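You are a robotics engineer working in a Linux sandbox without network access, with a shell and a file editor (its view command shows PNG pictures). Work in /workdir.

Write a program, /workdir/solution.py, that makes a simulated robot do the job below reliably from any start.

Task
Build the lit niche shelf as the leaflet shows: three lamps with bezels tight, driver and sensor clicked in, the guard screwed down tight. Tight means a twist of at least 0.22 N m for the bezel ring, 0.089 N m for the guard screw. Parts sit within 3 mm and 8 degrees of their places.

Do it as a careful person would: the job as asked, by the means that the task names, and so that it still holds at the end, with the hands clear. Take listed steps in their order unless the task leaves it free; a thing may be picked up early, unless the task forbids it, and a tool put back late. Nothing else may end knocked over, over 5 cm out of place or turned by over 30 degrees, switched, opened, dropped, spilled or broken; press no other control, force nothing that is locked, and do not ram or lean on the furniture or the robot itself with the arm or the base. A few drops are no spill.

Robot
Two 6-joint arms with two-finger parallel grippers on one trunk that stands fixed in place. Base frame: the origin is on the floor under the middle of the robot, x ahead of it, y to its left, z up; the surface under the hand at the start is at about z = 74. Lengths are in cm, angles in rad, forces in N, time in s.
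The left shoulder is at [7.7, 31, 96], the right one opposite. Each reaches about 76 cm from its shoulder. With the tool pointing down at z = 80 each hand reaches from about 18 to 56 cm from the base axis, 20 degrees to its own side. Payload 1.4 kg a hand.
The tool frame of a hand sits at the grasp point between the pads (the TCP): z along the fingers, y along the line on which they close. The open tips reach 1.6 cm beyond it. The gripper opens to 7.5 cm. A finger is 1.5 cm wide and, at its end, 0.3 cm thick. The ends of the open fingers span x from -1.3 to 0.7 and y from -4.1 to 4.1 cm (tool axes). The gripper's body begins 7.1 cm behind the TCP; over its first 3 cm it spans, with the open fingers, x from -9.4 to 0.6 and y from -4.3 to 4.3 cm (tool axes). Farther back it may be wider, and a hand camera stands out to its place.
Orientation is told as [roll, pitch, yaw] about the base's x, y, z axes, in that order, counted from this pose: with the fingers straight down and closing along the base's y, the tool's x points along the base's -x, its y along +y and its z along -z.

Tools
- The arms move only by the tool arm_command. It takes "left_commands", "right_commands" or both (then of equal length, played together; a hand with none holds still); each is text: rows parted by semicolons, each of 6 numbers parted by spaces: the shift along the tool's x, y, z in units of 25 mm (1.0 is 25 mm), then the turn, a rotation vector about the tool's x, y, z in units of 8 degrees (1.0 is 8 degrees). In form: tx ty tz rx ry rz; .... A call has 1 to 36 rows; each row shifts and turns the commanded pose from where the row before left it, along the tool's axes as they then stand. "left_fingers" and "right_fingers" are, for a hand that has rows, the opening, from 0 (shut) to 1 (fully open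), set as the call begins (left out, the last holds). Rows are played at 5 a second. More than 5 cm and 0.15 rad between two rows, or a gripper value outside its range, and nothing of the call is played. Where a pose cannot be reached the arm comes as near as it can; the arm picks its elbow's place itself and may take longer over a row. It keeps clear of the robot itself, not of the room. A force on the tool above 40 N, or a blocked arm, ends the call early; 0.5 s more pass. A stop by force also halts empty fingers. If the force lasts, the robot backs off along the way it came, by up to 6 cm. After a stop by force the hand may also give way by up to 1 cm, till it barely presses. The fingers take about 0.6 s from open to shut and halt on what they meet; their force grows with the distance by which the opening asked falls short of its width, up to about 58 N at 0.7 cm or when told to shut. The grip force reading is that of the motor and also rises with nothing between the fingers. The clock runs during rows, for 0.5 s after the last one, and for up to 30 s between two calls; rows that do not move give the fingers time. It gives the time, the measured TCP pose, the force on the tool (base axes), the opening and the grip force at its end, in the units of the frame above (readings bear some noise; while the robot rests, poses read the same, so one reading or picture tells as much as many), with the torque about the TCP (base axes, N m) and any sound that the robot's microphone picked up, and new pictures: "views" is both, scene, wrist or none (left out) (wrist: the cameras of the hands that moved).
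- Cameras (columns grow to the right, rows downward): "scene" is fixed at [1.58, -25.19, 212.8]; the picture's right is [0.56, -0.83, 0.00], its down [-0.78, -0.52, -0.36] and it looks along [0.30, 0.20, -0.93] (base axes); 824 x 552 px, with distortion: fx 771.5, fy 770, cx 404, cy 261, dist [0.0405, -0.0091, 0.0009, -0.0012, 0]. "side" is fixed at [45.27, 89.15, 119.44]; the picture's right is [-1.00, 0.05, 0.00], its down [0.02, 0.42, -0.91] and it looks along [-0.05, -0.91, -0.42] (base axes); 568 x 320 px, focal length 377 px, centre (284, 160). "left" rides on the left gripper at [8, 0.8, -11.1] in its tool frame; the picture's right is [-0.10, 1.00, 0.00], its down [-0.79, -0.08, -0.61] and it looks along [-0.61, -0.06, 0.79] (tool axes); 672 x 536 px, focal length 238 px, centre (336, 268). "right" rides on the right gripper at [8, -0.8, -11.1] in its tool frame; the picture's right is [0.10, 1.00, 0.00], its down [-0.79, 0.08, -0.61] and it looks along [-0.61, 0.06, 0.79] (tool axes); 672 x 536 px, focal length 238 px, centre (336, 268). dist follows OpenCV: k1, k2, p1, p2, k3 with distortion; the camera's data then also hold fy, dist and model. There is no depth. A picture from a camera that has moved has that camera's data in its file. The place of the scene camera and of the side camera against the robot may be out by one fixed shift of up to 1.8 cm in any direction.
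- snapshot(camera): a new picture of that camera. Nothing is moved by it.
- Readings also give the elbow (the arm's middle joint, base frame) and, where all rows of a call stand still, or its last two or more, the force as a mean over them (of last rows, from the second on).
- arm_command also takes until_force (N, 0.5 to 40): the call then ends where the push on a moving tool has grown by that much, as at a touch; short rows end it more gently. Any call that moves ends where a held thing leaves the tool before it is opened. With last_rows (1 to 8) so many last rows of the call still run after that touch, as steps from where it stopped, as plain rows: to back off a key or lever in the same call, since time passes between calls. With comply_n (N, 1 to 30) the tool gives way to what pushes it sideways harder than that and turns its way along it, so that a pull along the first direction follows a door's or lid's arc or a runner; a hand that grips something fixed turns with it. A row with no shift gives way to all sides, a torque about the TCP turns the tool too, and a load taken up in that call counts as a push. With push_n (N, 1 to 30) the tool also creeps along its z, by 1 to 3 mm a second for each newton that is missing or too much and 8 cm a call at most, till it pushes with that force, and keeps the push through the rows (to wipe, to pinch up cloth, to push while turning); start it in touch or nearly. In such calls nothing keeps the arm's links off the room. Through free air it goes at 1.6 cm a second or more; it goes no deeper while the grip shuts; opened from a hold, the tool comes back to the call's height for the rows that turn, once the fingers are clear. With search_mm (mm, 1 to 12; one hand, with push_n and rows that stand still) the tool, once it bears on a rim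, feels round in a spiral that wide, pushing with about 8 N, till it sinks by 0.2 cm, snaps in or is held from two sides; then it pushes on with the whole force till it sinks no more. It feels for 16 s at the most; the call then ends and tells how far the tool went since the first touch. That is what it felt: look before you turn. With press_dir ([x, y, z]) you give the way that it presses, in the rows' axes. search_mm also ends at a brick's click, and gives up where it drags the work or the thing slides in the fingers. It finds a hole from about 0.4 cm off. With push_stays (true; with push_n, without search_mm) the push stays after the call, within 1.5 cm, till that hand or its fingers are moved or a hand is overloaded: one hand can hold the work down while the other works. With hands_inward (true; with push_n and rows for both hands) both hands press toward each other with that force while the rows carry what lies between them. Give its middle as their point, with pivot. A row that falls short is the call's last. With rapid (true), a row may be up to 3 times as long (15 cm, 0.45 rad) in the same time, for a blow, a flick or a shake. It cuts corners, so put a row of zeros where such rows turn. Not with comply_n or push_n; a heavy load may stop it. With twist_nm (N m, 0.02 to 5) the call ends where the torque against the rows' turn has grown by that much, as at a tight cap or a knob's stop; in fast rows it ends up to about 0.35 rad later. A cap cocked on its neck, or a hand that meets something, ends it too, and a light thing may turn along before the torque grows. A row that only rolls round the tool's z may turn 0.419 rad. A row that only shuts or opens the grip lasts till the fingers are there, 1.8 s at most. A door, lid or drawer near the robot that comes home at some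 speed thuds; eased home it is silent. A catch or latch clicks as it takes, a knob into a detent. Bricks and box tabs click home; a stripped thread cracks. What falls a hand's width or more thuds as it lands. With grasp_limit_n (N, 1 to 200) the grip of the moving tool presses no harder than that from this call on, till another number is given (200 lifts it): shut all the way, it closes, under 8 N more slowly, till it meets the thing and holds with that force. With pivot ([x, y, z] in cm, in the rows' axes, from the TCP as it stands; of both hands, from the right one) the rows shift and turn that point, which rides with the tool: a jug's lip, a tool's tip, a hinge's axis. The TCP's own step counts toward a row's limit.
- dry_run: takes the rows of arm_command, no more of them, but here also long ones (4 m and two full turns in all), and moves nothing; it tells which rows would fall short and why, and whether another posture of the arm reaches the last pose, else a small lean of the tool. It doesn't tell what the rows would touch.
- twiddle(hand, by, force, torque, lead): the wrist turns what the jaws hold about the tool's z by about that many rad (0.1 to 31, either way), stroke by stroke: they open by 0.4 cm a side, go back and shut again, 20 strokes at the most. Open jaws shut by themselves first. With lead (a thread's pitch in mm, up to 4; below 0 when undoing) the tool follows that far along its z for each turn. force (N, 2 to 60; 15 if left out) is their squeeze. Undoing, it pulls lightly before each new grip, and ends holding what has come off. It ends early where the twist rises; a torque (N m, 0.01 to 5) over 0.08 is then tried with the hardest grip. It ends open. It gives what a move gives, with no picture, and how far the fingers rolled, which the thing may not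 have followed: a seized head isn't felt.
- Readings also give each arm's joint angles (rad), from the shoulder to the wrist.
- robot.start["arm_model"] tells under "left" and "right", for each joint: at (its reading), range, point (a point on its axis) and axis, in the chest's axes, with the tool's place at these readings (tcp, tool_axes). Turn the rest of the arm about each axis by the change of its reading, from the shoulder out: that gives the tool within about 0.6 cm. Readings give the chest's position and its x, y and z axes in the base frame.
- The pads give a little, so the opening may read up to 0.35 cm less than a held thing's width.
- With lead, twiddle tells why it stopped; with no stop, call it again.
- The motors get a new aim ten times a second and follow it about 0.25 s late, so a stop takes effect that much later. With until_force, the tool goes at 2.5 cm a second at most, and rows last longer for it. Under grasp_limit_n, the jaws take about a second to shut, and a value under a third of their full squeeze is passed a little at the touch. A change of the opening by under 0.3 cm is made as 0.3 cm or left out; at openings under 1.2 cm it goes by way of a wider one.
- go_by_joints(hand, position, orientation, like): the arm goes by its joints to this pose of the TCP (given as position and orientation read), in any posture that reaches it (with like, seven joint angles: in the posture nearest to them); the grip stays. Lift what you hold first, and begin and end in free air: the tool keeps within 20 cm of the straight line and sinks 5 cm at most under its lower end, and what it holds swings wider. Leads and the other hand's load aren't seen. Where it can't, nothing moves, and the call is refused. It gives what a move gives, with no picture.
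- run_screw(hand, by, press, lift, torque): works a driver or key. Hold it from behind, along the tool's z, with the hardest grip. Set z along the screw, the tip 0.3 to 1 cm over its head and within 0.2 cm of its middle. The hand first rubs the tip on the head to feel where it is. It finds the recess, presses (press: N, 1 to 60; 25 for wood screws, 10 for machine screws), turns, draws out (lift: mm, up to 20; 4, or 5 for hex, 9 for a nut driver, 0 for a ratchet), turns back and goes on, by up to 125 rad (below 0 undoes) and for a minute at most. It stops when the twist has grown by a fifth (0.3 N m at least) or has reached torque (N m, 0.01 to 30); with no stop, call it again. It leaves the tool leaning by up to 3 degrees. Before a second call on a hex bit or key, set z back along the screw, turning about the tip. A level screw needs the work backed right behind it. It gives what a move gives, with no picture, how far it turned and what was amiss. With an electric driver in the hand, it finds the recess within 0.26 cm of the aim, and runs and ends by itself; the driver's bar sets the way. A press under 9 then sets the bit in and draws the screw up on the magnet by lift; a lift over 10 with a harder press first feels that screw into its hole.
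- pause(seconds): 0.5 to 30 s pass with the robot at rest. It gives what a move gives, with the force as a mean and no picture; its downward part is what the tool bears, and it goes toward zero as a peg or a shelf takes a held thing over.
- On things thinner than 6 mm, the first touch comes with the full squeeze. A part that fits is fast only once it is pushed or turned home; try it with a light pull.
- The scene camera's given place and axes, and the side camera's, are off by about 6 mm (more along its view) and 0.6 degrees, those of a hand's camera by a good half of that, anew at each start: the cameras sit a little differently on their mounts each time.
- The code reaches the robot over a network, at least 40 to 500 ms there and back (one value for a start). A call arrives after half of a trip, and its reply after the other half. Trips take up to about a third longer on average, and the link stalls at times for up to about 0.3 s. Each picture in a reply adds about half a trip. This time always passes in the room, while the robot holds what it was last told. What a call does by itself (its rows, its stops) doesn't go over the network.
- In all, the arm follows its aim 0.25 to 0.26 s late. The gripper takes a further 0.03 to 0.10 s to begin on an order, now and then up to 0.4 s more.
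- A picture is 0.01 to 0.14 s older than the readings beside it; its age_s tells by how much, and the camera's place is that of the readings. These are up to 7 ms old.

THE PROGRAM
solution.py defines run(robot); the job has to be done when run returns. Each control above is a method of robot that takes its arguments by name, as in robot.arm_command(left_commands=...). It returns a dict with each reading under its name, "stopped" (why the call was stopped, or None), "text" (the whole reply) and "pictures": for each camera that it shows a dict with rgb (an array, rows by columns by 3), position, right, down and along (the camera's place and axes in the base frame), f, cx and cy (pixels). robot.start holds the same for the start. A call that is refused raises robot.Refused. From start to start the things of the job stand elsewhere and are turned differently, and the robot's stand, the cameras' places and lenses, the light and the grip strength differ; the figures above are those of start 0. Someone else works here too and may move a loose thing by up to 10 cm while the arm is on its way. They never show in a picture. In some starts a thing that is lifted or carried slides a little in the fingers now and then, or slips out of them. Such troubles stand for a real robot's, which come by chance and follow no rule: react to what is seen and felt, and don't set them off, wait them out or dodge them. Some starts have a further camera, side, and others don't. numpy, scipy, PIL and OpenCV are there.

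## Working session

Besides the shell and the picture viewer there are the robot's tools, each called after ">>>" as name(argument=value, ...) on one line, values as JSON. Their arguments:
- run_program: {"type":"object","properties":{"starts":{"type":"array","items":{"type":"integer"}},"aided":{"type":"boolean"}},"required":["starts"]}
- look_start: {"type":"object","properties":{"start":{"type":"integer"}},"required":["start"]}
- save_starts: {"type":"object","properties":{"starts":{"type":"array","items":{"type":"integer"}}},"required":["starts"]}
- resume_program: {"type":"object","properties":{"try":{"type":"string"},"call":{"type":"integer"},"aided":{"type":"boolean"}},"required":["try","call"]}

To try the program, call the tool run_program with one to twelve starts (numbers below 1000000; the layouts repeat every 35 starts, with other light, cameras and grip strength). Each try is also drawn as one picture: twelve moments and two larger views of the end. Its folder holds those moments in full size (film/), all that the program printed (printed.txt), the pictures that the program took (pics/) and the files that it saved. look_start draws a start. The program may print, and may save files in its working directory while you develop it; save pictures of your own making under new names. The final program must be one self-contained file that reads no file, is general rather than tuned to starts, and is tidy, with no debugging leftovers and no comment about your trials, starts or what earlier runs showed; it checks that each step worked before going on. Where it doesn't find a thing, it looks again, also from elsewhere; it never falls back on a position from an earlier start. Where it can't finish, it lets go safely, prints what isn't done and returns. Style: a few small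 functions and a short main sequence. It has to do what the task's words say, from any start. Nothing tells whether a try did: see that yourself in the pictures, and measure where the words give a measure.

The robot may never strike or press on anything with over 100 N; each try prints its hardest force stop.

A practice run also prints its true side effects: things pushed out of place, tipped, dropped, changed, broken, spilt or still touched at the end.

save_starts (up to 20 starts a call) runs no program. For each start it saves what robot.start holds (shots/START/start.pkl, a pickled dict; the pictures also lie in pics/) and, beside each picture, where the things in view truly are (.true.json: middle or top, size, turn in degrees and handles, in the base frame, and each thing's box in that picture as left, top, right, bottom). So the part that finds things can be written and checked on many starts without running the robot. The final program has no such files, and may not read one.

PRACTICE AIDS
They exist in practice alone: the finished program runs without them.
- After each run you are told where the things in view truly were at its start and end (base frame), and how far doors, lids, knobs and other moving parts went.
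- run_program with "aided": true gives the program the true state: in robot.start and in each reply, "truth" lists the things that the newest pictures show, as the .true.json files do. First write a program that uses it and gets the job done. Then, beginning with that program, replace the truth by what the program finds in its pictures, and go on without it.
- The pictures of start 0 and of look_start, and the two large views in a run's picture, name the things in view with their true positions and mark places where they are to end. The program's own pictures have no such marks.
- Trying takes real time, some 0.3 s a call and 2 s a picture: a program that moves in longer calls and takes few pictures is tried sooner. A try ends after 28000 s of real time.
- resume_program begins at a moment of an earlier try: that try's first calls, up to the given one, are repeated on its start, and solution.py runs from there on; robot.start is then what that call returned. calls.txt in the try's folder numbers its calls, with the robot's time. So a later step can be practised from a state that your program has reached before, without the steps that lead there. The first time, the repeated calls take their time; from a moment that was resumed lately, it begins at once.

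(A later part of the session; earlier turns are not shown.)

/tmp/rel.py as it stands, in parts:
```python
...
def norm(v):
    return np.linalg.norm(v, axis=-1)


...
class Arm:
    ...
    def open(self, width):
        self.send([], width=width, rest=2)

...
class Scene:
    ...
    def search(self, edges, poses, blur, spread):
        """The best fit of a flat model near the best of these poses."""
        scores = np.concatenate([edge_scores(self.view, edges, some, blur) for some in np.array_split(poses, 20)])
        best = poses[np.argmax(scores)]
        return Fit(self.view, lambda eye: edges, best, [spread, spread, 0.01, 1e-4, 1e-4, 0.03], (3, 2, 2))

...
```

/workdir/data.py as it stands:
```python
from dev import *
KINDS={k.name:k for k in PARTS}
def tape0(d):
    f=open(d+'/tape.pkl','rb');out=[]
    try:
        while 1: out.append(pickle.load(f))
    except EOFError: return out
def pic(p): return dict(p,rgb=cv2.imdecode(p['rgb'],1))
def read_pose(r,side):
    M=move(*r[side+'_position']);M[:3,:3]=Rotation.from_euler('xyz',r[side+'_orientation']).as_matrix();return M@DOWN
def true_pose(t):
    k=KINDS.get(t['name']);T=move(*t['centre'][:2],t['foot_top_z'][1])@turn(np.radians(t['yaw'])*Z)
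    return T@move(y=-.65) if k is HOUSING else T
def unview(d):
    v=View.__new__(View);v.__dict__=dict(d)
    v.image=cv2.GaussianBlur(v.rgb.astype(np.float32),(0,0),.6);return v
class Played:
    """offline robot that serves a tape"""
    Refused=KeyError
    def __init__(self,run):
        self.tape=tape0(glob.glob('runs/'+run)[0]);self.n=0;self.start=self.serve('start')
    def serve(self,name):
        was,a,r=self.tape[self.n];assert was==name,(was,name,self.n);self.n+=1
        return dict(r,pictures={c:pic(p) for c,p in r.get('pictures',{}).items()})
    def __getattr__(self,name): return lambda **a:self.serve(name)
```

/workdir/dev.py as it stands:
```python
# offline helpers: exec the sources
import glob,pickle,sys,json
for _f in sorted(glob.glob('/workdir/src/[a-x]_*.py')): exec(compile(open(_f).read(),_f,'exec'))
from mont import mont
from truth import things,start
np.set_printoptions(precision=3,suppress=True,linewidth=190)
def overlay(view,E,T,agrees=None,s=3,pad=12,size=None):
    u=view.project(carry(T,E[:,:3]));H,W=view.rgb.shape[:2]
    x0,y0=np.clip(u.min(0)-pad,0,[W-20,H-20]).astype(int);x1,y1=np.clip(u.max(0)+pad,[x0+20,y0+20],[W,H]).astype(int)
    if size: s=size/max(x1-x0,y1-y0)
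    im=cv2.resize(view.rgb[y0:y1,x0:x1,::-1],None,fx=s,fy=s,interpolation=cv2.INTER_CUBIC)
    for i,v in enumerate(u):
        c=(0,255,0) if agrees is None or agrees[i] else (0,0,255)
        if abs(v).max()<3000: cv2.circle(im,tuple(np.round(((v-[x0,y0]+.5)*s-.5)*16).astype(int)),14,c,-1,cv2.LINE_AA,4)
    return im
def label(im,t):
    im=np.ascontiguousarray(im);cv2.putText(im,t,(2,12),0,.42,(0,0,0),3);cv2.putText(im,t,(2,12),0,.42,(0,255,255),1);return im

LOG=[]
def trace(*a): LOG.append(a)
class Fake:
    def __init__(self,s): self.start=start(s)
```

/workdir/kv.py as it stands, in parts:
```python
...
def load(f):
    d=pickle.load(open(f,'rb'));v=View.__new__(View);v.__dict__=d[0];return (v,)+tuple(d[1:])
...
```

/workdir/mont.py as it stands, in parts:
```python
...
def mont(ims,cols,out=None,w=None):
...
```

>>> run_program(starts=[152,153,154,155,156,157,158,159,160,161], aided=false)

```text
start 152: the program ran to its end; ended at 3345 s after 1381 calls; force stops 0; side effects: none; picture: runs/053_start152/film.png
truly, at the start (base frame, cm): niche shelf middle [50.9, 11.3, 75.4], turned 152.0 degrees; lamp housing middle [42.5, 50.0, 76.2], turned -90.0 degrees; light module middle [54.3, 50.0, 76.1], turned -98.0 degrees; diffuser middle [72.4, 41.3, 74.6], turned 176.0 degrees; lamp housing middle [42.5, 41.0, 76.2], turned -90.0 degrees; light module middle [50.2, 37.4, 76.1], turned 180.0 degrees; diffuser middle [59.7, 38.5, 75.5], turned -1.0 degrees; lamp housing middle [42.5, 32.0, 76.2], turned -90.0 degrees; light module middle [52.2, 32.0, 76.2], turned -90.0 degrees; diffuser middle [66.8, 30.6, 75.2], turned 166.0 degrees; driver guard middle [55.8, -16.8, 75.5], turned -92.0 degrees; bezel ring middle [40.9, -10.4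, 76.0], turned -92.0 degrees; bezel ring middle [40.6, -19.4, 76.0], turned -92.0 degrees; bezel ring middle [42.8, -27.5, 76.0], turned 8.0 degrees; plug-in driver middle [48.8, -14.5, 76.6], turned -92.0 degrees; touch sensor middle [50.0, -33.4, 75.1], turned 35.0 degrees
truly, at the end (base frame, cm): niche shelf middle [38.1, 10.9, 75.4], turned 88.0 degrees; lamp housing middle [41.3, 1.2, 76.7], turned 87.0 degrees; light module middle [42.5, 20.3, 77.7], turned -92.0 degrees; diffuser middle [42.3, 10.7, 78.6], turned 80.0 degrees; lamp housing middle [41.6, 10.8, 76.7], turned 87.0 degrees; light module middle [42.0, 1.2, 77.7], turned -93.0 degrees; diffuser middle [42.0, 1.2, 78.6], turned -60.0 degrees; lamp housing middle [41.9, 20.4, 76.7], turned 88.0 degrees; light module middle [42.3, 10.7, 77.7], turned 87.0 degrees; diffuser middle [42.5, 20.3, 78.6], turned 108.0 degrees; driver guard middle [33.3, 7.9, 77.4], turned -92.0 degrees; bezel ring middle [42.0, 1.1, 78.3], turned 126.0 degrees; bezel ring middle [42.3, 10.7, 78.3], turned -40.0 degrees; bezel ring middle [42.5, 20.4, 78.3], turned 102.0 degrees; plug-in driver middle [33.2, 7.8, 76.2], turned 88.0 degrees; touch sensor middle [33.6, 21.8, 76.7], turned 157.0 degrees
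Trouble: the bezel ring has moved in the fingers

start 153: the program ran to its end; ended at 3316 s after 1305 calls; force stops 0; side effects: none; picture: runs/053_start153/film.png
truly, at the start (base frame, cm): niche shelf middle [41.2, 2.7, 75.4], turned -160.0 degrees; lamp housing middle [32.5, 45.0, 76.2], turned -90.0 degrees; light module middle [40.9, 49.2, 75.5], turned 75.0 degrees; diffuser middle [50.2, 45.0, 75.5], turned -90.0 degrees; lamp housing middle [32.5, 36.0, 76.2], turned -90.0 degrees; light module middle [40.6, 33.2, 76.1], turned -147.0 degrees; diffuser middle [52.2, 35.6, 75.5], turned -9.0 degrees; lamp housing middle [32.5, 27.0, 76.2], turned -90.0 degrees; light module middle [42.2, 27.0, 76.2], turned -90.0 degrees; diffuser middle [64.4, 30.9, 74.6], turned -92.0 degrees; driver guard middle [46.1, -22.8, 75.5], turned -90.0 degrees; bezel ring middle [31.0, -17.0, 76.0], turned -90.0 degrees; bezel ring middle [31.0, -26.0, 76.0], turned -90.0 degrees; bezel ring middle [27.6, -35.2, 76.0], turned -13.0 degrees; plug-in driver middle [38.4, -24.2, 76.6], turned -107.0 degrees; touch sensor middle [25.6, -24.2, 75.1], turned -6.0 degrees
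truly, at the end (base frame, cm): niche shelf middle [31.8, 5.2, 75.4], turned 88.0 degrees; lamp housing middle [35.6, 14.7, 76.7], turned 89.0 degrees; light module middle [36.3, 14.7, 77.7], turned -91.0 degrees; diffuser middle [36.0, 5.1, 78.6], turned 20.0 degrees; lamp housing middle [35.4, 5.1, 76.7], turned 88.0 degrees; light module middle [35.7, -4.4, 77.7], turned -91.0 degrees; diffuser middle [36.3, 14.7, 78.6], turned 75.0 degrees; lamp housing middle [35.1, -4.5, 76.7], turned 89.0 degrees; light module middle [36.0, 5.1, 77.7], turned -93.0 degrees; diffuser middle [35.8, -4.4, 78.6], turned -158.0 degrees; driver guard middle [26.9, 2.1, 77.4], turned -91.0 degrees; bezel ring middle [36.0, 5.1, 78.3], turned 162.0 degrees; bezel ring middle [36.3, 14.7, 78.3], turned 34.0 degrees; bezel ring middle [35.8, -4.5, 78.3], turned -4.0 degrees; plug-in driver middle [26.9, 2.1, 76.2], turned 88.0 degrees; touch sensor middle [27.3, 16.1, 76.7], turned 141.0 degrees
Trouble: the guard screw has moved in the fingers

start 154: the program ran to its end; ended at 3225 s after 1334 calls; force stops 0; side effects: none; picture: runs/053_start154/film.png
truly, at the start (base frame, cm): niche shelf middle [42.4, 3.4, 75.4], turned -90.0 degrees; lamp housing middle [26.2, 47.5, 76.1], turned -34.0 degrees; light module middle [44.2, 48.0, 76.1], turned -160.0 degrees; diffuser middle [51.6, 47.4, 75.5], turned -7.0 degrees; lamp housing middle [32.5, 36.0, 76.2], turned -90.0 degrees; light module middle [46.5, 38.1, 76.1], turned -175.0 degrees; diffuser middle [55.4, 39.5, 75.5], turned -3.0 degrees; lamp housing middle [32.5, 27.0, 76.2], turned -90.0 degrees; light module middle [40.2, 23.0, 75.9], turned -177.0 degrees; diffuser middle [55.0, 26.9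, 75.5], turned 99.0 degrees; driver guard middle [46.1, -22.8, 75.5], turned -90.0 degrees; bezel ring middle [31.0, -17.0, 76.0], turned -90.0 degrees; bezel ring middle [31.0, -26.0, 76.0], turned -90.0 degrees; bezel ring middle [30.7, -39.3, 75.9], turned -90.0 degrees; plug-in driver middle [39.0, -20.8, 76.6], turned -90.0 degrees; touch sensor middle [43.7, -36.4, 76.0], turned -37.0 degrees
truly, at the end (base frame, cm): niche shelf middle [32.1, 5.0, 75.4], turned -89.0 degrees; lamp housing middle [28.8, -4.7, 76.7], turned -89.0 degrees; light module middle [28.1, -4.6, 77.7], turned 91.0 degrees; diffuser middle [28.1, -4.6, 78.6], turned 147.0 degrees; lamp housing middle [28.6, 4.9, 76.7], turned -90.0 degrees; light module middle [28.0, 4.9, 77.7], turned 92.0 degrees; diffuser middle [28.0, 4.8, 78.6], turned 166.0 degrees; lamp housing middle [28.4, 14.5, 76.7], turned -89.0 degrees; light module middle [27.7, 14.5, 77.7], turned -89.0 degrees; diffuser middle [27.8, 14.4, 78.6], turned 68.0 degrees; driver guard middle [36.8, 8.2, 77.4], turned -89.0 degrees; bezel ring middle [27.7, 14.5, 78.3], turned -44.0 degrees; bezel ring middle [27.9, 4.9, 78.3], turned -60.0 degrees; bezel ring middle [28.1, -4.7, 78.3], turned -64.0 degrees; plug-in driver middle [36.8, 8.3, 76.2], turned -89.0 degrees; touch sensor middle [37.2, -5.7, 76.7], turned -116.0 degrees

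start 155: the program ran to its end; ended at 2911 s after 1309 calls; force stops 0; side effects: none; picture: runs/053_start155/film.png
truly, at the start (base frame, cm): niche shelf middle [52.6, -4.4, 75.4], turned 7.0 degrees; lamp housing middle [31.4, 43.1, 76.0], turned -56.0 degrees; light module middle [46.3, 42.9, 76.1], turned -144.0 degrees; diffuser middle [55.7, 40.3, 75.5], turned -93.0 degrees; lamp housing middle [37.5, 32.2, 76.2], turned -93.0 degrees; light module middle [36.7, 23.3, 76.1], turned 176.0 degrees; diffuser middle [57.4, 33.1, 75.5], turned -111.0 degrees; lamp housing middle [60.6, 13.2, 75.3], turned 145.0 degrees; light module middle [43.2, 23.8, 76.1], turned -130.0 degrees; diffuser middle [70.1, 25.8, 74.6], turned -75.0 degrees; driver guard middle [51.1, -27.8, 75.5], turned -90.0 degrees; bezel ring middle [36.0, -22.0, 76.0], turned -90.0 degrees; bezel ring middle [36.0, -31.0, 76.0], turned -90.0 degrees; bezel ring middle [36.0, -40.0, 76.0], turned -90.0 degrees; plug-in driver middle [44.0, -25.8, 76.6], turned -90.0 degrees; touch sensor middle [41.9, -40.5, 76.0], turned -176.0 degrees
truly, at the end (base frame, cm): niche shelf middle [33.6, 0.3, 75.4], turned 91.0 degrees; lamp housing middle [37.0, 10.0, 76.7], turned 90.0 degrees; light module middle [37.6, 10.0, 77.7], turned 90.0 degrees; diffuser middle [37.6, 10.0, 78.6], turned 14.0 degrees; lamp housing middle [37.4, -9.2, 76.7], turned 90.0 degrees; light module middle [37.8, 0.3, 77.7], turned 89.0 degrees; diffuser middle [37.9, 0.3, 78.6], turned 4.0 degrees; lamp housing middle [37.2, 0.4, 76.7], turned 90.0 degrees; light module middle [38.0, -9.2, 77.7], turned -90.0 degrees; diffuser middle [38.0, -9.2, 78.6], turned -147.0 degrees; driver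 guard middle [28.9, -3.0, 77.4], turned -88.0 degrees; bezel ring middle [38.1, -9.2, 78.3], turned -169.0 degrees; bezel ring middle [37.8, 0.4, 78.3], turned -92.0 degrees; bezel ring middle [37.6, 10.0, 78.3], turned -75.0 degrees; plug-in driver middle [28.9, -3.0, 76.2], turned 91.0 degrees; touch sensor middle [28.6, 11.0, 76.7], turned -68.0 degrees
Trouble: the fingers did not get the lamp housing

start 156: the program ran to its end; ended at 3065 s after 1408 calls; force stops 0; side effects: none; picture: runs/053_start156/film.png
truly, at the start (base frame, cm): niche shelf middle [33.7, 4.5, 75.4], turned -88.0 degrees; lamp housing middle [27.3, 47.6, 76.2], turned -90.0 degrees; light module middle [38.0, 45.5, 76.1], turned 177.0 degrees; diffuser middle [52.2, 43.3, 75.1], turned -137.0 degrees; lamp housing middle [27.3, 38.7, 76.2], turned -90.0 degrees; light module middle [37.1, 38.7, 76.2], turned -90.0 degrees; diffuser middle [45.1, 38.7, 75.5], turned -90.0 degrees; lamp housing middle [27.4, 29.7, 76.2], turned -90.0 degrees; light module middle [37.1, 29.7, 76.2], turned -90.0 degrees; diffuser middle [49.3, 26.3, 75.2], turned -125.0 degrees; driver guard middle [41.2, -25.5, 75.5], turned -89.0 degrees; bezel ring middle [26.0, -17.0, 76.0], turned -90.0 degrees; bezel ring middle [26.0, -26.0, 76.0], turned -90.0 degrees; bezel ring middle [27.9, -34.4, 76.0], turned -167.0 degrees; plug-in driver middle [34.0, -20.8, 76.6], turned -90.0 degrees; touch sensor middle [41.3, -37.6, 76.0], turned -137.0 degrees
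truly, at the end (base frame, cm): niche shelf middle [32.1, 7.0, 75.4], turned -90.0 degrees; lamp housing middle [28.6, -2.6, 76.7], turned -91.0 degrees; light module middle [27.8, 16.5, 77.7], turned 89.0 degrees; diffuser middle [28.0, -2.6, 78.6], turned 134.0 degrees; lamp housing middle [28.5, 16.6, 76.7], turned -90.0 degrees; light module middle [27.9, -2.6, 77.7], turned 89.0 degrees; diffuser middle [27.9, 7.0, 78.6], turned -134.0 degrees; lamp housing middle [28.5, 7.0, 76.7], turned -90.0 degrees; light module middle [27.9, 7.0, 77.7], turned -91.0 degrees; diffuser middle [27.8, 16.5, 78.6], turned 14.0 degrees; driver guard middle [36.9, 10.1, 77.4], turned -90.0 degrees; bezel ring middle [27.8, 16.6, 78.3], turned -67.0 degrees; bezel ring middle [27.9, 6.9, 78.3], turned -60.0 degrees; bezel ring middle [28.0, -2.6, 78.3], turned -159.0 degrees; plug-in driver middle [36.9, 10.2, 76.2], turned -90.0 degrees; touch sensor middle [37.0, -3.8, 76.7], turned 145.0 degrees
Trouble: the diffuser has moved in the fingers
Trouble: the right arm was stopped: stopped in row 4 (right hand): the held thing left the tool; the commanded pose is now the measured one
Trouble: the fingers did not get the guard screw
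Trouble: the fingers did not get the guard screw

start 157: the program ran to its end; ended at 3290 s after 1339 calls; force stops 0; side effects: none; picture: runs/053_start157/film.png
truly, at the start (base frame, cm): niche shelf middle [53.5, 4.7, 75.4], turned 42.0 degrees; lamp housing middle [30.2, 43.9, 75.8], turned 95.0 degrees; light module middle [53.4, 49.4, 75.5], turned -57.0 degrees; diffuser middle [71.7, 35.9, 74.6], turned 145.0 degrees; lamp housing middle [37.5, 36.0, 76.2], turned -90.0 degrees; light module middle [47.7, 37.7, 76.2], turned 68.0 degrees; diffuser middle [55.2, 36.0, 75.5], turned -90.0 degrees; lamp housing middle [37.5, 27.0, 76.2], turned -90.0 degrees; light module middle [45.0, 28.7, 76.1], turned 83.0 degrees; diffuser middle [59.1, 26.8, 75.5], turned -152.0 degrees; driver guard middle [51.1, -22.8, 75.5], turned -90.0 degrees; bezel ring middle [36.0, -17.0, 76.0], turned -90.0 degrees; bezel ring middle [36.8, -24.4, 76.0], turned -94.0 degrees; bezel ring middle [37.5, -39.2, 76.0], turned -36.0 degrees; plug-in driver middle [44.0, -20.8, 76.6], turned -90.0 degrees; touch sensor middle [49.1, -43.2, 75.1], turned -146.0 degrees
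truly, at the end (base frame, cm): niche shelf middle [33.7, 3.8, 75.4], turned 90.0 degrees; lamp housing middle [37.2, 13.4, 76.7], turned 90.0 degrees; light module middle [37.8, 13.4, 77.7], turned 89.0 degrees; diffuser middle [37.8, 13.3, 78.6], turned -74.0 degrees; lamp housing middle [37.3, 3.8, 76.7], turned 90.0 degrees; light module middle [38.0, -5.8, 77.7], turned 88.0 degrees; diffuser middle [38.0, 3.9, 78.6], turned 23.0 degrees; lamp housing middle [37.3, -5.8, 76.7], turned 89.0 degrees; light module middle [37.9, 3.8, 77.7], turned 90.0 degrees; diffuser middle [38.0, -5.8, 78.6], turned -16.0 degrees; driver guard middle [28.9, 0.5, 77.4], turned -89.0 degrees; bezel ring middle [38.0, -5.8, 78.3], turned 167.0 degrees; bezel ring middle [37.9, 3.8, 78.3], turned 162.0 degrees; bezel ring middle [37.8, 13.4, 78.3], turned 107.0 degrees; plug-in driver middle [28.9, 0.6, 76.2], turned 90.0 degrees; touch sensor middle [28.8, 14.6, 76.7], turned 2.0 degrees
Trouble: the light module does not sit right
Trouble: the touch sensor has moved in the fingers
Trouble: the fingers met something beside the guard screw

start 158: the program ran to its end; ended at 3960 s after 1766 calls; force stops 0; side effects: none; picture: runs/053_start158/film.png
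truly, at the start (base frame, cm): niche shelf middle [35.1, -5.3, 75.4], turned -91.0 degrees; lamp housing middle [26.9, 34.5, 76.2], turned -89.0 degrees; light module middle [36.7, 34.7, 76.2], turned -89.0 degrees; diffuser middle [61.6, 24.2, 74.6], turned -74.0 degrees; lamp housing middle [27.1, 25.5, 76.2], turned -89.0 degrees; light module middle [38.1, 29.3, 76.1], turned 14.0 degrees; diffuser middle [44.9, 25.9, 75.5], turned -89.0 degrees; lamp housing middle [27.4, 16.5, 76.2], turned -89.0 degrees; light module middle [40.5, 14.9, 76.1], turned -33.0 degrees; diffuser middle [55.0, 11.9, 74.6], turned 36.0 degrees; driver guard middle [41.1, -32.8, 75.5], turned -90.0 degrees; bezel ring middle [52.0, -18.9, 75.1], turned 127.0 degrees; bezel ring middle [25.8, -27.6, 76.0], turned -6.0 degrees; bezel ring middle [23.0, -35.9, 76.0], turned -12.0 degrees; plug-in driver middle [34.4, -28.1, 76.6], turned 76.0 degrees; touch sensor middle [32.0, -46.6, 76.0], turned -36.0 degrees
truly, at the end (base frame, cm): niche shelf middle [37.2, -0.5, 75.9], turned -98.0 degrees; lamp housing middle [32.3, -9.5, 76.9], turned -99.0 degrees; light module middle [34.5, 9.6, 78.5], turned -99.0 degrees; diffuser middle [33.1, 0.1, 79.1], turned -167.0 degrees; lamp housing middle [35.1, 9.5, 77.5], turned -99.0 degrees; light module middle [31.7, -9.5, 77.9], turned -99.0 degrees; diffuser middle [31.6, -9.5, 78.8], turned 177.0 degrees; lamp housing middle [33.7, 0.0, 77.2], turned -99.0 degrees; light module middle [33.1, 0.1, 78.2], turned -99.0 degrees; diffuser middle [34.5, 9.7, 79.4], turned -4.0 degrees; driver guard middle [42.4, 1.9, 78.0], turned 82.0 degrees; bezel ring middle [31.7, -9.4, 78.5], turned 152.0 degrees; bezel ring middle [34.4, 9.6,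 79.1], turned 36.0 degrees; bezel ring middle [33.0, 0.1, 78.8], turned 41.0 degrees; plug-in driver middle [42.4, 2.0, 76.8], turned -98.0 degrees; touch sensor middle [40.4, -11.9, 76.9], turned 4.0 degrees
Trouble: the left arm was stopped: stopped in row 7 (left hand): the held thing left the tool; the commanded pose is now the measured one
Trouble: the guard screw is not where it was
Trouble: no hand reaches far enough

start 159: the program ran to its end; ended at 3230 s after 1371 calls; force stops 0; side effects: none; picture: runs/053_start159/film.png
truly, at the start (base frame, cm): niche shelf middle [52.5, 0.0, 75.4], turned -156.0 degrees; lamp housing middle [42.0, 37.9, 76.2], turned -90.0 degrees; light module middle [50.9, 39.0, 76.2], turned -30.0 degrees; diffuser middle [59.7, 37.9, 75.5], turned -90.0 degrees; lamp housing middle [42.0, 28.9, 76.2], turned -90.0 degrees; light module middle [51.2, 26.3, 76.2], turned 70.0 degrees; diffuser middle [64.1, 30.4, 75.5], turned 141.0 degrees; lamp housing middle [41.9, 19.9, 76.2], turned -90.0 degrees; light module middle [49.2, 19.7, 76.1], turned -162.0 degrees; diffuser middle [71.2, 19.6, 74.6], turned 140.0 degrees; driver guard middle [56.1, -27.8, 75.5], turned -90.0 degrees; bezel ring middle [41.0, -22.0, 76.0], turned -90.0 degrees; bezel ring middle [41.0, -31.0, 76.0], turned -90.0 degrees; bezel ring middle [36.9, -39.1, 76.0], turned -57.0 degrees; plug-in driver middle [49.0, -25.8, 76.6], turned -90.0 degrees; touch sensor middle [50.0, -34.6, 76.0], turned -52.0 degrees
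truly, at the end (base frame, cm): niche shelf middle [38.6, -1.7, 75.4], turned 91.0 degrees; lamp housing middle [42.0, 7.9, 76.7], turned 89.0 degrees; light module middle [42.6, 7.9, 77.7], turned 89.0 degrees; diffuser middle [42.7, 7.9, 78.6], turned 66.0 degrees; lamp housing middle [42.3, -11.3, 76.7], turned 90.0 degrees; light module middle [42.8, -1.7, 77.7], turned 89.0 degrees; diffuser middle [42.8, -1.6, 78.6], turned 92.0 degrees; lamp housing middle [42.1, -1.7, 76.7], turned 90.0 degrees; light module middle [42.9, -11.3, 77.7], turned 90.0 degrees; diffuser middle [42.9, -11.3, 78.6], turned 104.0 degrees; driver guard middle [33.9, -4.9, 77.4], turned 91.0 degrees; bezel ring middle [42.6, 7.9, 78.3], turned -74.0 degrees; bezel ring middle [42.9, -11.3, 78.3], turned -78.0 degrees; bezel ring middle [42.8, -1.7, 78.3], turned -46.0 degrees; plug-in driver middle [33.8, -4.9, 76.2], turned 91.0 degrees; touch sensor middle [33.6, 9.1, 76.7], turned -179.0 degrees

start 160: the program ran to its end; ended at 4515 s after 1930 calls; force stops 0; side effects: none; picture: runs/053_start160/film.png
truly, at the start (base frame, cm): niche shelf middle [48.5, 9.6, 75.4], turned 0.0 degrees; lamp housing middle [30.9, 52.6, 76.0], turned -45.0 degrees; light module middle [46.1, 55.5, 75.2], turned 136.0 degrees; diffuser middle [59.7, 51.2, 75.5], turned -170.0 degrees; lamp housing middle [37.5, 41.0, 76.2], turned -90.0 degrees; light module middle [46.7, 37.6, 76.1], turned -7.0 degrees; diffuser middle [55.2, 41.0, 75.5], turned -90.0 degrees; lamp housing middle [37.5, 32.0, 76.2], turned -90.0 degrees; light module middle [50.8, 25.0, 75.2], turned 125.0 degrees; diffuser middle [71.8, 35.6, 74.6], turned -143.0 degrees; driver guard middle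 [52.1, -22.9, 75.5], turned 86.0 degrees; bezel ring middle [36.2, -5.0, 75.1], turned -163.0 degrees; bezel ring middle [36.0, -21.0, 76.0], turned -90.0 degrees; bezel ring middle [33.2, -32.5, 75.9], turned 15.0 degrees; plug-in driver middle [44.0, -15.8, 76.6], turned -90.0 degrees; touch sensor middle [57.1, -38.0, 75.1], turned -102.0 degrees
truly, at the end (base frame, cm): niche shelf middle [33.9, 10.1, 75.4], turned 90.0 degrees; lamp housing middle [37.4, 19.7, 76.7], turned 89.0 degrees; light module middle [38.0, 19.7, 77.7], turned 89.0 degrees; diffuser middle [38.1, 19.8, 78.6], turned -147.0 degrees; lamp housing middle [37.4, 10.1, 76.7], turned 89.0 degrees; light module middle [38.1, 0.5, 77.7], turned 89.0 degrees; diffuser middle [38.1, 0.5, 78.6], turned -178.0 degrees; lamp housing middle [37.5, 0.5, 76.7], turned 89.0 degrees; light module middle [38.1, 10.1, 77.7], turned 89.0 degrees; diffuser middle [38.1, 10.1, 78.6], turned 24.0 degrees; driver guard middle [29.1, 6.9, 77.4], turned 90.0 degrees; bezel ring middle [38.1, 0.5, 78.3], turned 67.0 degrees; bezel ring middle [38.1, 10.1, 78.3], turned 127.0 degrees; bezel ring middle [38.0, 19.7, 78.3], turned -178.0 degrees; plug-in driver middle [29.1, 6.9, 76.2], turned 90.0 degrees; touch sensor middle [29.0, 20.9, 76.7], turned 4.0 degrees
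Trouble: the diffuser is not where it was
Trouble: the right arm was stopped: stopped in row 4 (right hand): the held thing left the tool; the commanded pose is now the measured one
Trouble: the fingers did not get the touch sensor
Trouble: the fingers did not get the touch sensor
Trouble: the fingers did not get the touch sensor
Trouble: the fingers did not get the touch sensor
Trouble: the fingers did not get the touch sensor
Trouble: the touch sensor has moved in the fingers
Trouble: the fingers did not get the touch sensor
Trouble: the touch sensor is not where it was
Trouble: the touch sensor does not sit right
Trouble: the touch sensor is not where it was
Trouble: the left arm was stopped: stopped in row 2 (left hand): the held thing left the tool; the commanded pose is now the measured one
Trouble: the fingers did not get the guard screw

start 161: the program ran to its end; ended at 3859 s after 1470 calls; force stops 0; side effects: none; picture: runs/053_start161/film.png
truly, at the start (base frame, cm): niche shelf middle [49.9, 8.3, 75.4], turned 14.0 degrees; lamp housing middle [37.5, 50.0, 76.2], turned -90.0 degrees; light module middle [48.4, 50.1, 76.2], turned -170.0 degrees; diffuser middle [57.4, 49.7, 75.5], turned 29.0 degrees; lamp housing middle [37.5, 41.0, 76.2], turned -90.0 degrees; light module middle [35.5, 24.9, 75.2], turned 169.0 degrees; diffuser middle [50.9, 39.9, 75.5], turned -17.0 degrees; lamp housing middle [60.3, 40.1, 76.2], turned -111.0 degrees; light module middle [51.8, 29.5, 76.1], turned -103.0 degrees; diffuser middle [63.4, 27.3, 74.6], turned 111.0 degrees; driver guard middle [51.1, -17.8, 75.5], turned -90.0 degrees; bezel ring middle [38.0, -11.0, 76.0], turned -179.0 degrees; bezel ring middle [36.0, -21.0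, 76.0], turned -90.0 degrees; bezel ring middle [38.1, -33.1, 76.0], turned -92.0 degrees; plug-in driver middle [44.0, -15.8, 76.6], turned -90.0 degrees; touch sensor middle [43.8, -24.8, 76.0], turned 5.0 degrees
truly, at the end (base frame, cm): niche shelf middle [33.4, 9.6, 75.4], turned 91.0 degrees; lamp housing middle [36.9, 19.3, 76.7], turned 91.0 degrees; light module middle [37.5, 19.3, 77.7], turned 91.0 degrees; diffuser middle [37.5, 19.4, 78.6], turned 52.0 degrees; lamp housing middle [37.0, 9.6, 76.7], turned 90.0 degrees; light module middle [37.8, 0.1, 77.7], turned 90.0 degrees; diffuser middle [37.7, 9.7, 78.6], turned 57.0 degrees; lamp housing middle [37.1, 0.1, 76.7], turned 90.0 degrees; light module middle [37.6, 9.6, 77.7], turned 90.0 degrees; diffuser middle [37.8, 0.1, 78.6], turned 35.0 degrees; driver guard middle [28.7, 6.3, 77.4], turned -89.0 degrees; bezel ring middle [37.6, 9.6, 78.3], turned 160.0 degrees; bezel ring middle [37.7, 0.1, 78.3], turned 164.0 degrees; bezel ring middle [37.5, 19.3, 78.3], turned -88.0 degrees; plug-in driver middle [28.7, 6.4, 76.2], turned 91.0 degrees; touch sensor middle [28.5, 20.4, 76.7], turned 148.0 degrees
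Trouble: the left arm was stopped: stopped in row 6 (left hand): the held thing left the tool; the commanded pose is now the measured one
Trouble: the right arm was stopped: stopped in row 1 (right hand): the held thing left the tool; the commanded pose is now the measured one
Trouble: the light module does not sit right
Trouble: the right arm was stopped: stopped in row 5 (right hand): the held thing left the tool; the commanded pose is now the measured one
```

```bash
cd /workdir; ls runs/053_start158 runs/053_start158/film; ls runs/053_start158/pics | wc -l; ls runs/053_start158/pics | tail -6; tail -5 runs/053_start158/calls.txt | cut -c1-250; cat sv.py
```

```text
runs/053_start158:
calls.txt
film
film.png
pics
printed.txt
solution.py

runs/053_start158/film:
00_0s.png
01_115s.png
02_384s.png
03_641s.png
04_927s.png
05_1551s.png
06_1788s.png
07_2140s.png
08_2322s.png
09_2691s.png
10_3668s.png
11_3960s.png
610
993_right.json
993_right.png
995_right.json
995_right.png
997_right.json
997_right.png
1762 3947.3 s go_by_joints
1763 3951.9 s arm_command
1764 3953.6 s arm_command
1765 3958.8 s arm_command
1766 3959.7 s go_by_joints
# sv.py run call,call.. : whole kept pictures with shelf edges
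from pv import *
ims=[]
for spec in sys.argv[1:]:
    run,calls=spec.split(':');r,s=run.split('_')
    for c in calls.split(','):
        d=load(glob.glob(f'runs/{r}_start{s}/p{int(c):04d}_*')[0]);v=d['view']
        im=v.rgb[...,::-1].copy();im[v.free==0]//=2
        for u in v.project(carry(d['shelf'],SHELF_EDGES[:,:3])):
            if abs(u).max()<2000: cv2.circle(im,tuple(u.round().astype(int).tolist()),1,(0,255,0),-1)
        ims.append(label(cv2.resize(im[:460],None,fx=.75,fy=.75,interpolation=cv2.INTER_AREA),d['name']))
mont(ims,3,'v/a.png')
```

View /workdir/runs/053_start158/film.png

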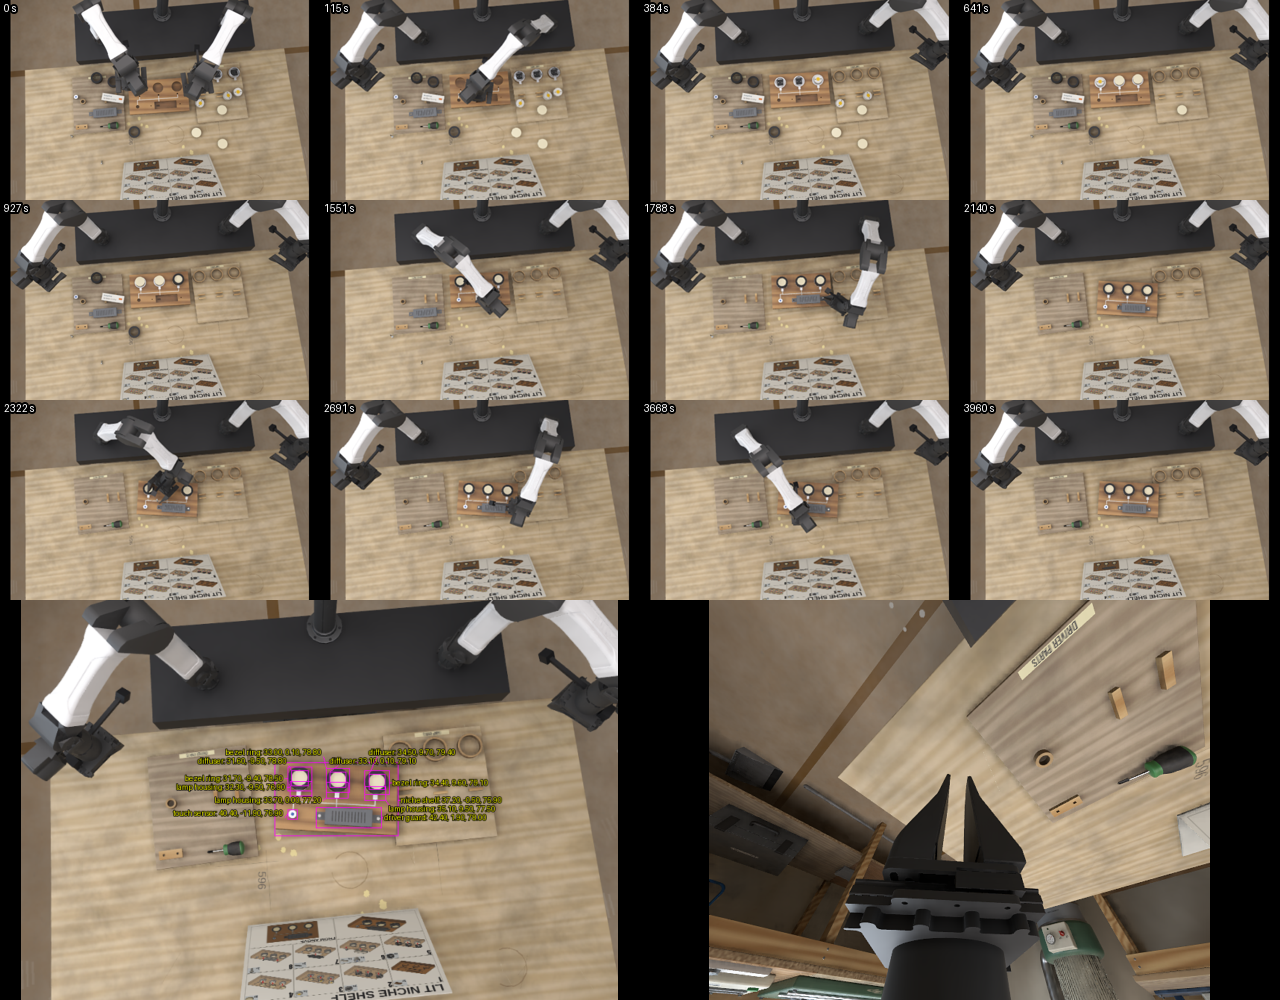

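```bash
cd /workdir; cat > t141.py <<'E'
# last wrist pictures at each of the two screws
import glob,json,re,sys,cv2,numpy as np
from data import mont,label
ims=[]
for s in sys.argv[1:]:
    d=f'runs/053_start{s}'
    fs=sorted([f for f in glob.glob(d+'/pics/*.png') if re.search('left|right',f.split('/')[-1])],key=lambda f:int(f.split('/')[-1].split('_')[0]))
    rec=[]
    for f in fs[-45:]:
        j=json.load(open(f[:-4]+'.json'));j=j.get('camera',j) if isinstance(j.get('camera'),dict) else j
        p,r,dn,a=(np.array(j[k],float) for k in ('position','right','down','along'))
        sg=1 if 'left' in f.split('/')[-1] else -1
        C=np.array([[-0.10*sg,1,0],[-0.79,-0.08*sg,-0.61],[-0.61,-0.06*sg,0.79]])
        tip=p+(C@(np.array([0,0,1.3])-[8,0.8*sg,-11.1]))@np.array([r,dn,a])
        rec.append((f,tip,(C@(np.array([0,0,1.3])-[8,0.8*sg,-11.1]))))
    last=rec[-1]
    low=[x for x in rec if x[1][2]<last[1][2]+0.8 and np.linalg.norm((x[1]-last[1])[:2])>9]
    for f,tip,c in [low[-1],last]:
        im=cv2.imread(f);u=(np.array([336,268])+238*c[:2]/c[2]).astype(int)
        ims.append(label(cv2.resize(im[u[1]-32:u[1]+32,u[0]-32:u[0]+32],None,fx=4.5,fy=4.5,interpolation=cv2.INTER_CUBIC),f'{s}:{f.split("/")[-1][:-4]}'))
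mont(ims,5,'v/a.png')
E
rm -f v/a.png; cat runs/053_start158/pics/997_right.json | head -c 500; python3 t141.py 152 153 154 155 156 157 158 159 160 161
```

```text
{"position": [41.74, -7.64, 93.54], "right": [0.8963, 0.4433, 0.0147], "down": [0.4435, -0.8958, -0.0304], "along": [-0.0003, 0.0337, -0.9994], "f": 238.5, "cx": 336.0, "cy": 268.0, "age_s": 0.026}Traceback (most recent call last):
  File "/workdir/t141.py", line 18, in <module>
    for f,tip,c in [low[-1],last]:
                    ~~~^^^^
IndexError: list index out of range
```

View /workdir/v/a.png

```text
The path /workdir/v/a.png does not exist. Please provide a valid path.
```

```bash
cd /workdir; sed -i 's/fs\[-45:\]/fs[-110:]/; s/\[1\]\[2\]+0.8 and/[1][2]+1.2 and/' t141.py; sed -i 's/    for f,tip,c in \[low\[-1\],last\]:/    print(s,len(fs),last[0][-16:],last[1].round(1),len(low),low and low[-1][1].round(1))\n    for f,tip,c in low[-1:]+[last]:/; s/low and low\[-1\]\[1\].round(1)/[x[1].round(1) for x in low[-1:]]/' t141.py; rm -f v/a.png; python3 t141.py 152 153 154 155 156 157 158 159 160 161
```

```text
152 221 cs/1439_left.png [33.6 14.3 77.3] 14 [array([33. , -1.4, 78. ])]
153 223 s/1361_right.png [27.5  8.  77.5] 16 [array([26.4, -4.8, 77.4])]
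154 206 cs/1391_left.png [37.3  0.3 77.5] 27 [array([36.5, 15.3, 77.4])]
155 205 s/1364_right.png [27.7  5.4 81.1] 57 [array([ 29.2, -10.5,  78. ])]
156 224 cs/1462_left.png [36.8  3.  77.3] 22 [array([36.6, 17. , 77.4])]
157 221 s/1392_right.png [28.6  8.1 77.7] 14 [array([28.5, -7.2, 77.7])]
158 274 s/1822_right.png [41.4 -5.6 77.4] 16 [array([43.5,  9.1, 78.3])]
159 215 s/1422_right.png [33.4  2.1 77.7] 28 [array([ 33.6, -12.3,  77.3])]
160 329 cs/1985_left.png [28.7 11.9 77.7] 15 [array([27.6, -4.2, 78.4])]
161 227 cs/1531_left.png [28.4 13.7 77.5] 19 [array([28.7, -1.7, 77.5])]
```

View /workdir/v/a.png

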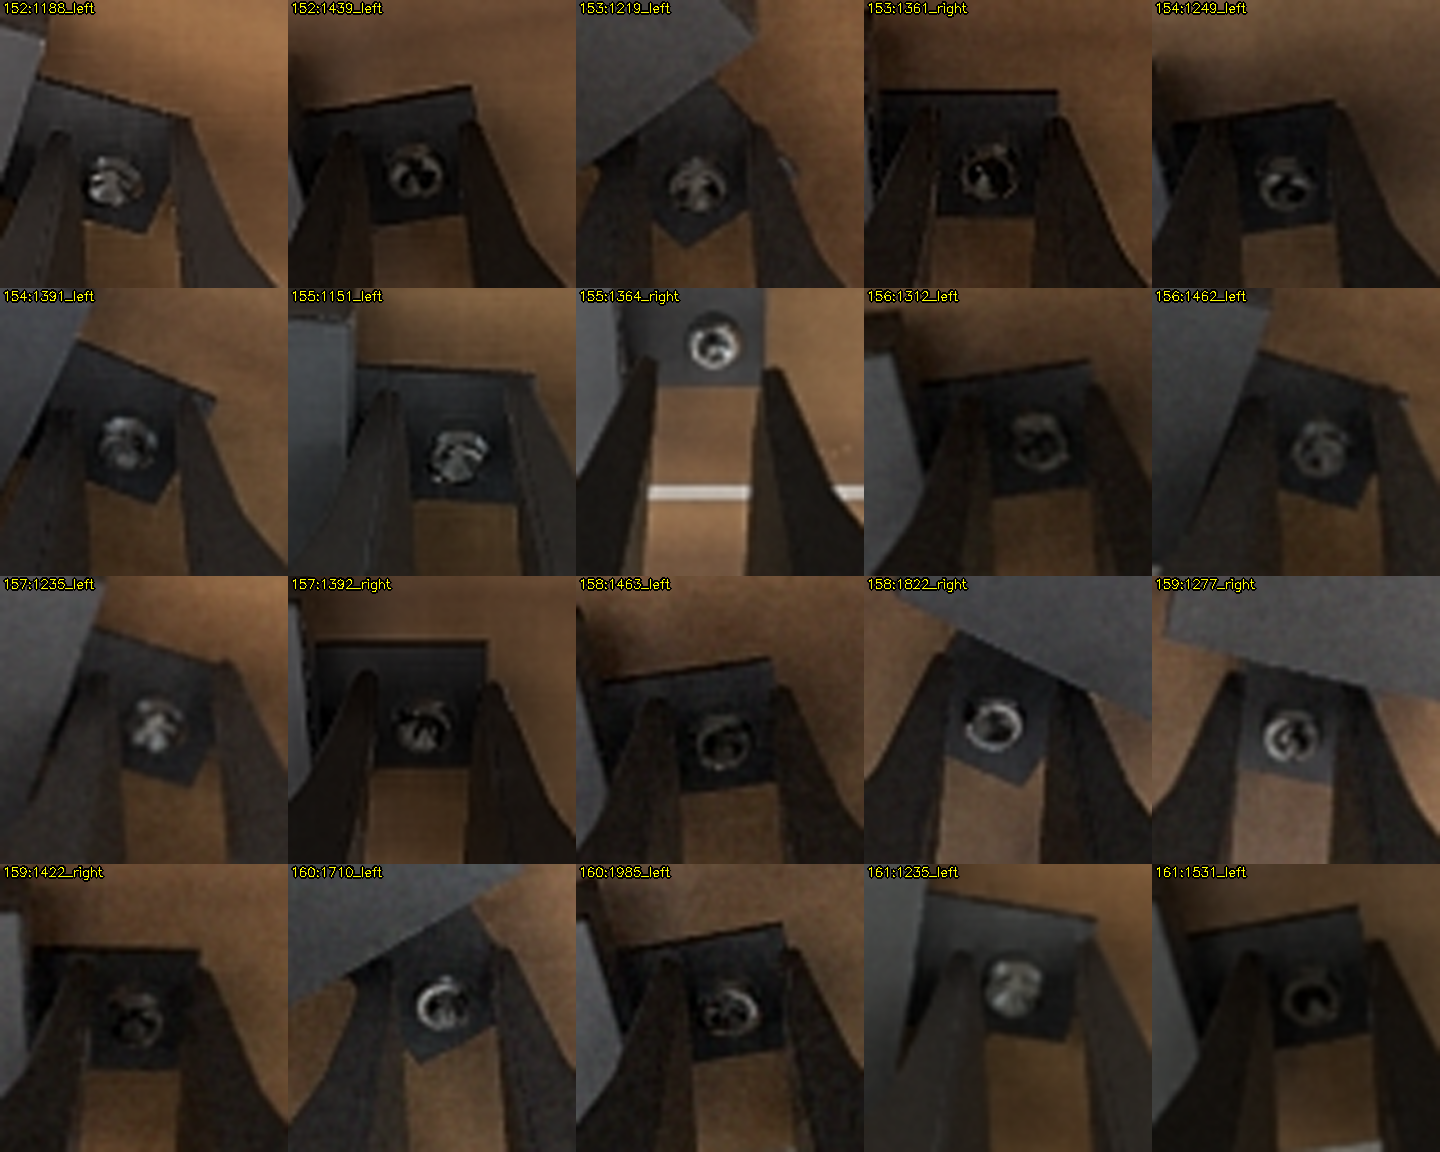

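```bash
cd /workdir; cat > t142.py <<'E'
import numpy as np
# shelf; housings; modules; diffusers; bezels; guard; driver; sensor  (x y z yaw)
D={152:"38.1 10.9 75.4 88|41.3 1.2 76.7 87,41.6 10.8 76.7 87,41.9 20.4 76.7 88|42.5 20.3 77.7 -92,42.0 1.2 77.7 -93,42.3 10.7 77.7 87|42.3 10.7 78.6 0,42.0 1.2 78.6 0,42.5 20.3 78.6 0|42.0 1.1 78.3 0,42.3 10.7 78.3 0,42.5 20.4 78.3 0|33.3 7.9 77.4 -92|33.2 7.8 76.2 88|33.6 21.8 76.7 0",
153:"31.8 5.2 75.4 88|35.6 14.7 76.7 89,35.4 5.1 76.7 88,35.1 -4.5 76.7 89|36.3 14.7 77.7 -91,35.7 -4.4 77.7 -91,36.0 5.1 77.7 -93|36.0 5.1 78.6 0,36.3 14.7 78.6 0,35.8 -4.4 78.6 0|36.0 5.1 78.3 0,36.3 14.7 78.3 0,35.8 -4.5 78.3 0|26.9 2.1 77.4 -91|26.9 2.1 76.2 88|27.3 16.1 76.7 0",
154:"32.1 5.0 75.4 -89|28.8 -4.7 76.7 -89,28.6 4.9 76.7 -90,28.4 14.5 76.7 -89|28.1 -4.6 77.7 91,28.0 4.9 77.7 92,27.7 14.5 77.7 -89|28.1 -4.6 78.6 0,28.0 4.8 78.6 0,27.8 14.4 78.6 0|27.7 14.5 78.3 0,27.9 4.9 78.3 0,28.1 -4.7 78.3 0|36.8 8.2 77.4 -89|36.8 8.3 76.2 -89|37.2 -5.7 76.7 0",
155:"33.6 0.3 75.4 91|37.0 10.0 76.7 90,37.4 -9.2 76.7 90,37.2 0.4 76.7 90|37.6 10.0 77.7 90,37.8 0.3 77.7 89,38.0 -9.2 77.7 -90|37.6 10.0 78.6 0,37.9 0.3 78.6 0,38.0 -9.2 78.6 0|38.1 -9.2 78.3 0,37.8 0.4 78.3 0,37.6 10.0 78.3 0|28.9 -3.0 77.4 -88|28.9 -3.0 76.2 91|28.6 11.0 76.7 0",
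156:"32.1 7.0 75.4 -90|28.6 -2.6 76.7 -91,28.5 16.6 76.7 -90,28.5 7.0 76.7 -90|27.8 16.5 77.7 89,27.9 -2.6 77.7 89,27.9 7.0 77.7 -91|28.0 -2.6 78.6 0,27.9 7.0 78.6 0,27.8 16.5 78.6 0|27.8 16.6 78.3 0,27.9 6.9 78.3 0,28.0 -2.6 78.3 0|36.9 10.1 77.4 -90|36.9 10.2 76.2 -90|37.0 -3.8 76.7 0",
157:"33.7 3.8 75.4 90|37.2 13.4 76.7 90,37.3 3.8 76.7 90,37.3 -5.8 76.7 89|37.8 13.4 77.7 89,38.0 -5.8 77.7 88,37.9 3.8 77.7 90|37.8 13.3 78.6 0,38.0 3.9 78.6 0,38.0 -5.8 78.6 0|38.0 -5.8 78.3 0,37.9 3.8 78.3 0,37.8 13.4 78.3 0|28.9 0.5 77.4 -89|28.9 0.6 76.2 90|28.8 14.6 76.7 0",
158:"37.2 -0.5 75.9 -98|32.3 -9.5 76.9 -99,35.1 9.5 77.5 -99,33.7 0.0 77.2 -99|34.5 9.6 78.5 -99,31.7 -9.5 77.9 -99,33.1 0.1 78.2 -99|33.1 0.1 79.1 0,31.6 -9.5 78.8 0,34.5 9.7 79.4 0|31.7 -9.4 78.5 0,34.4 9.6 79.1 0,33.0 0.1 78.8 0|42.4 1.9 78.0 82|42.4 2.0 76.8 -98|40.4 -11.9 76.9 0",
159:"38.6 -1.7 75.4 91|42.0 7.9 76.7 89,42.3 -11.3 76.7 90,42.1 -1.7 76.7 90|42.6 7.9 77.7 89,42.8 -1.7 77.7 89,42.9 -11.3 77.7 90|42.7 7.9 78.6 0,42.8 -1.6 78.6 0,42.9 -11.3 78.6 0|42.6 7.9 78.3 0,42.9 -11.3 78.3 0,42.8 -1.7 78.3 0|33.9 -4.9 77.4 91|33.8 -4.9 76.2 91|33.6 9.1 76.7 0",
160:"33.9 10.1 75.4 90|37.4 19.7 76.7 89,37.4 10.1 76.7 89,37.5 0.5 76.7 89|38.0 19.7 77.7 89,38.1 0.5 77.7 89,38.1 10.1 77.7 89|38.1 19.8 78.6 0,38.1 0.5 78.6 0,38.1 10.1 78.6 0|38.1 0.5 78.3 0,38.1 10.1 78.3 0,38.0 19.7 78.3 0|29.1 6.9 77.4 90|29.1 6.9 76.2 90|29.0 20.9 76.7 0",
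161:"33.4 9.6 75.4 91|36.9 19.3 76.7 91,37.0 9.6 76.7 90,37.1 0.1 76.7 90|37.5 19.3 77.7 91,37.8 0.1 77.7 90,37.6 9.6 77.7 90|37.5 19.4 78.6 0,37.7 9.7 78.6 0,37.8 0.1 78.6 0|37.6 9.6 78.3 0,37.7 0.1 78.3 0,37.5 19.3 78.3 0|28.7 6.3 77.4 -89|28.7 6.4 76.2 91|28.5 20.4 76.7 0"}
L=lambda y,z:[[x,y,z] for x in(-9.6,0,9.6)]
W=[L(-3.55,1.3),L(-4.2,2.3),L(-4.2,3.2),L(-4.2,2.9),[[-3.2,4.8,2.0]],[[-3.2,4.8,.8]],[[10.8,4.8,1.3]]]
for s,t in D.items():
    g=[np.array([p.split() for p in q.split(',')],float) for q in t.split('|')];sh=g[0][0];a=np.radians(sh[3]);c,n=np.cos(a),np.sin(a);worst=0;turn=0
    for k,(P,w) in enumerate(zip(g[1:],W)):
        l=(P[:,:3]-sh[:3])@np.array([[c,-n,0],[n,c,0],[0,0,1]]);l[:,2]+=(s==158)*0.6/19.2*l[:,0]
        worst=max(worst,np.linalg.norm(l[np.argsort(l[:,0])]-w,axis=1).max())
        if k in(0,1,4,5): turn=max(turn,abs((P[:,3]-sh[3]+90)%180-90).max())
    print(s,round(10*worst,1),'mm',turn,'deg')
E
python3 t142.py; cmp solution.py runs/053_start161/solution.py && echo same-as-run; grep -n -i "trace\|debug\|truth\|pickle\|start[0-9]\|trial\|earlier run" solution.py | head; sed -n 1,22p solution.py; grep -c "held thing left" runs/053_start*/printed.txt | tr '\n' ' '
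```

```text
152 1.4 mm 1.0 deg
153 2.0 mm 1.0 deg
154 1.6 mm 1.0 deg
155 1.4 mm 2.0 deg
156 1.4 mm 1.0 deg
157 1.4 mm 2.0 deg
158 1.6 mm 1.0 deg
159 1.0 mm 2.0 deg
160 1.0 mm 1.0 deg
161 1.5 mm 1.0 deg
same-as-run
"""Builds the lit niche shelf as its leaflet shows.

The shelf is brought to where both arms reach all of it. Each part is then found with the scene camera, looked at and
taken under a hand's camera, seated, checked, and clicked or screwed home. A step that goes wrong is begun again.
The sections below go from geometry and pictures over the arms and their skills to the job itself, which is the last.
"""
from contextlib import suppress
from copy import copy
from dataclasses import dataclass, field

import cv2
import numpy as np
from scipy.linalg import block_diag
from scipy.spatial.transform import Rotation

TABLE = 74.0
X, Y, Z = np.eye(3)
PI = np.pi


class Trouble(Exception):
    """A step did not work out."""
runs/053_start152/printed.txt:0 runs/053_start153/printed.txt:0 runs/053_start154/printed.txt:0 runs/053_start155/printed.txt:0 runs/053_start156/printed.txt:1 runs/053_start157/printed.txt:0 runs/053_start158/printed.txt:1 runs/053_start159/printed.txt:0 runs/053_start160/printed.txt:2 runs/053_start161/printed.txt:3 
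```

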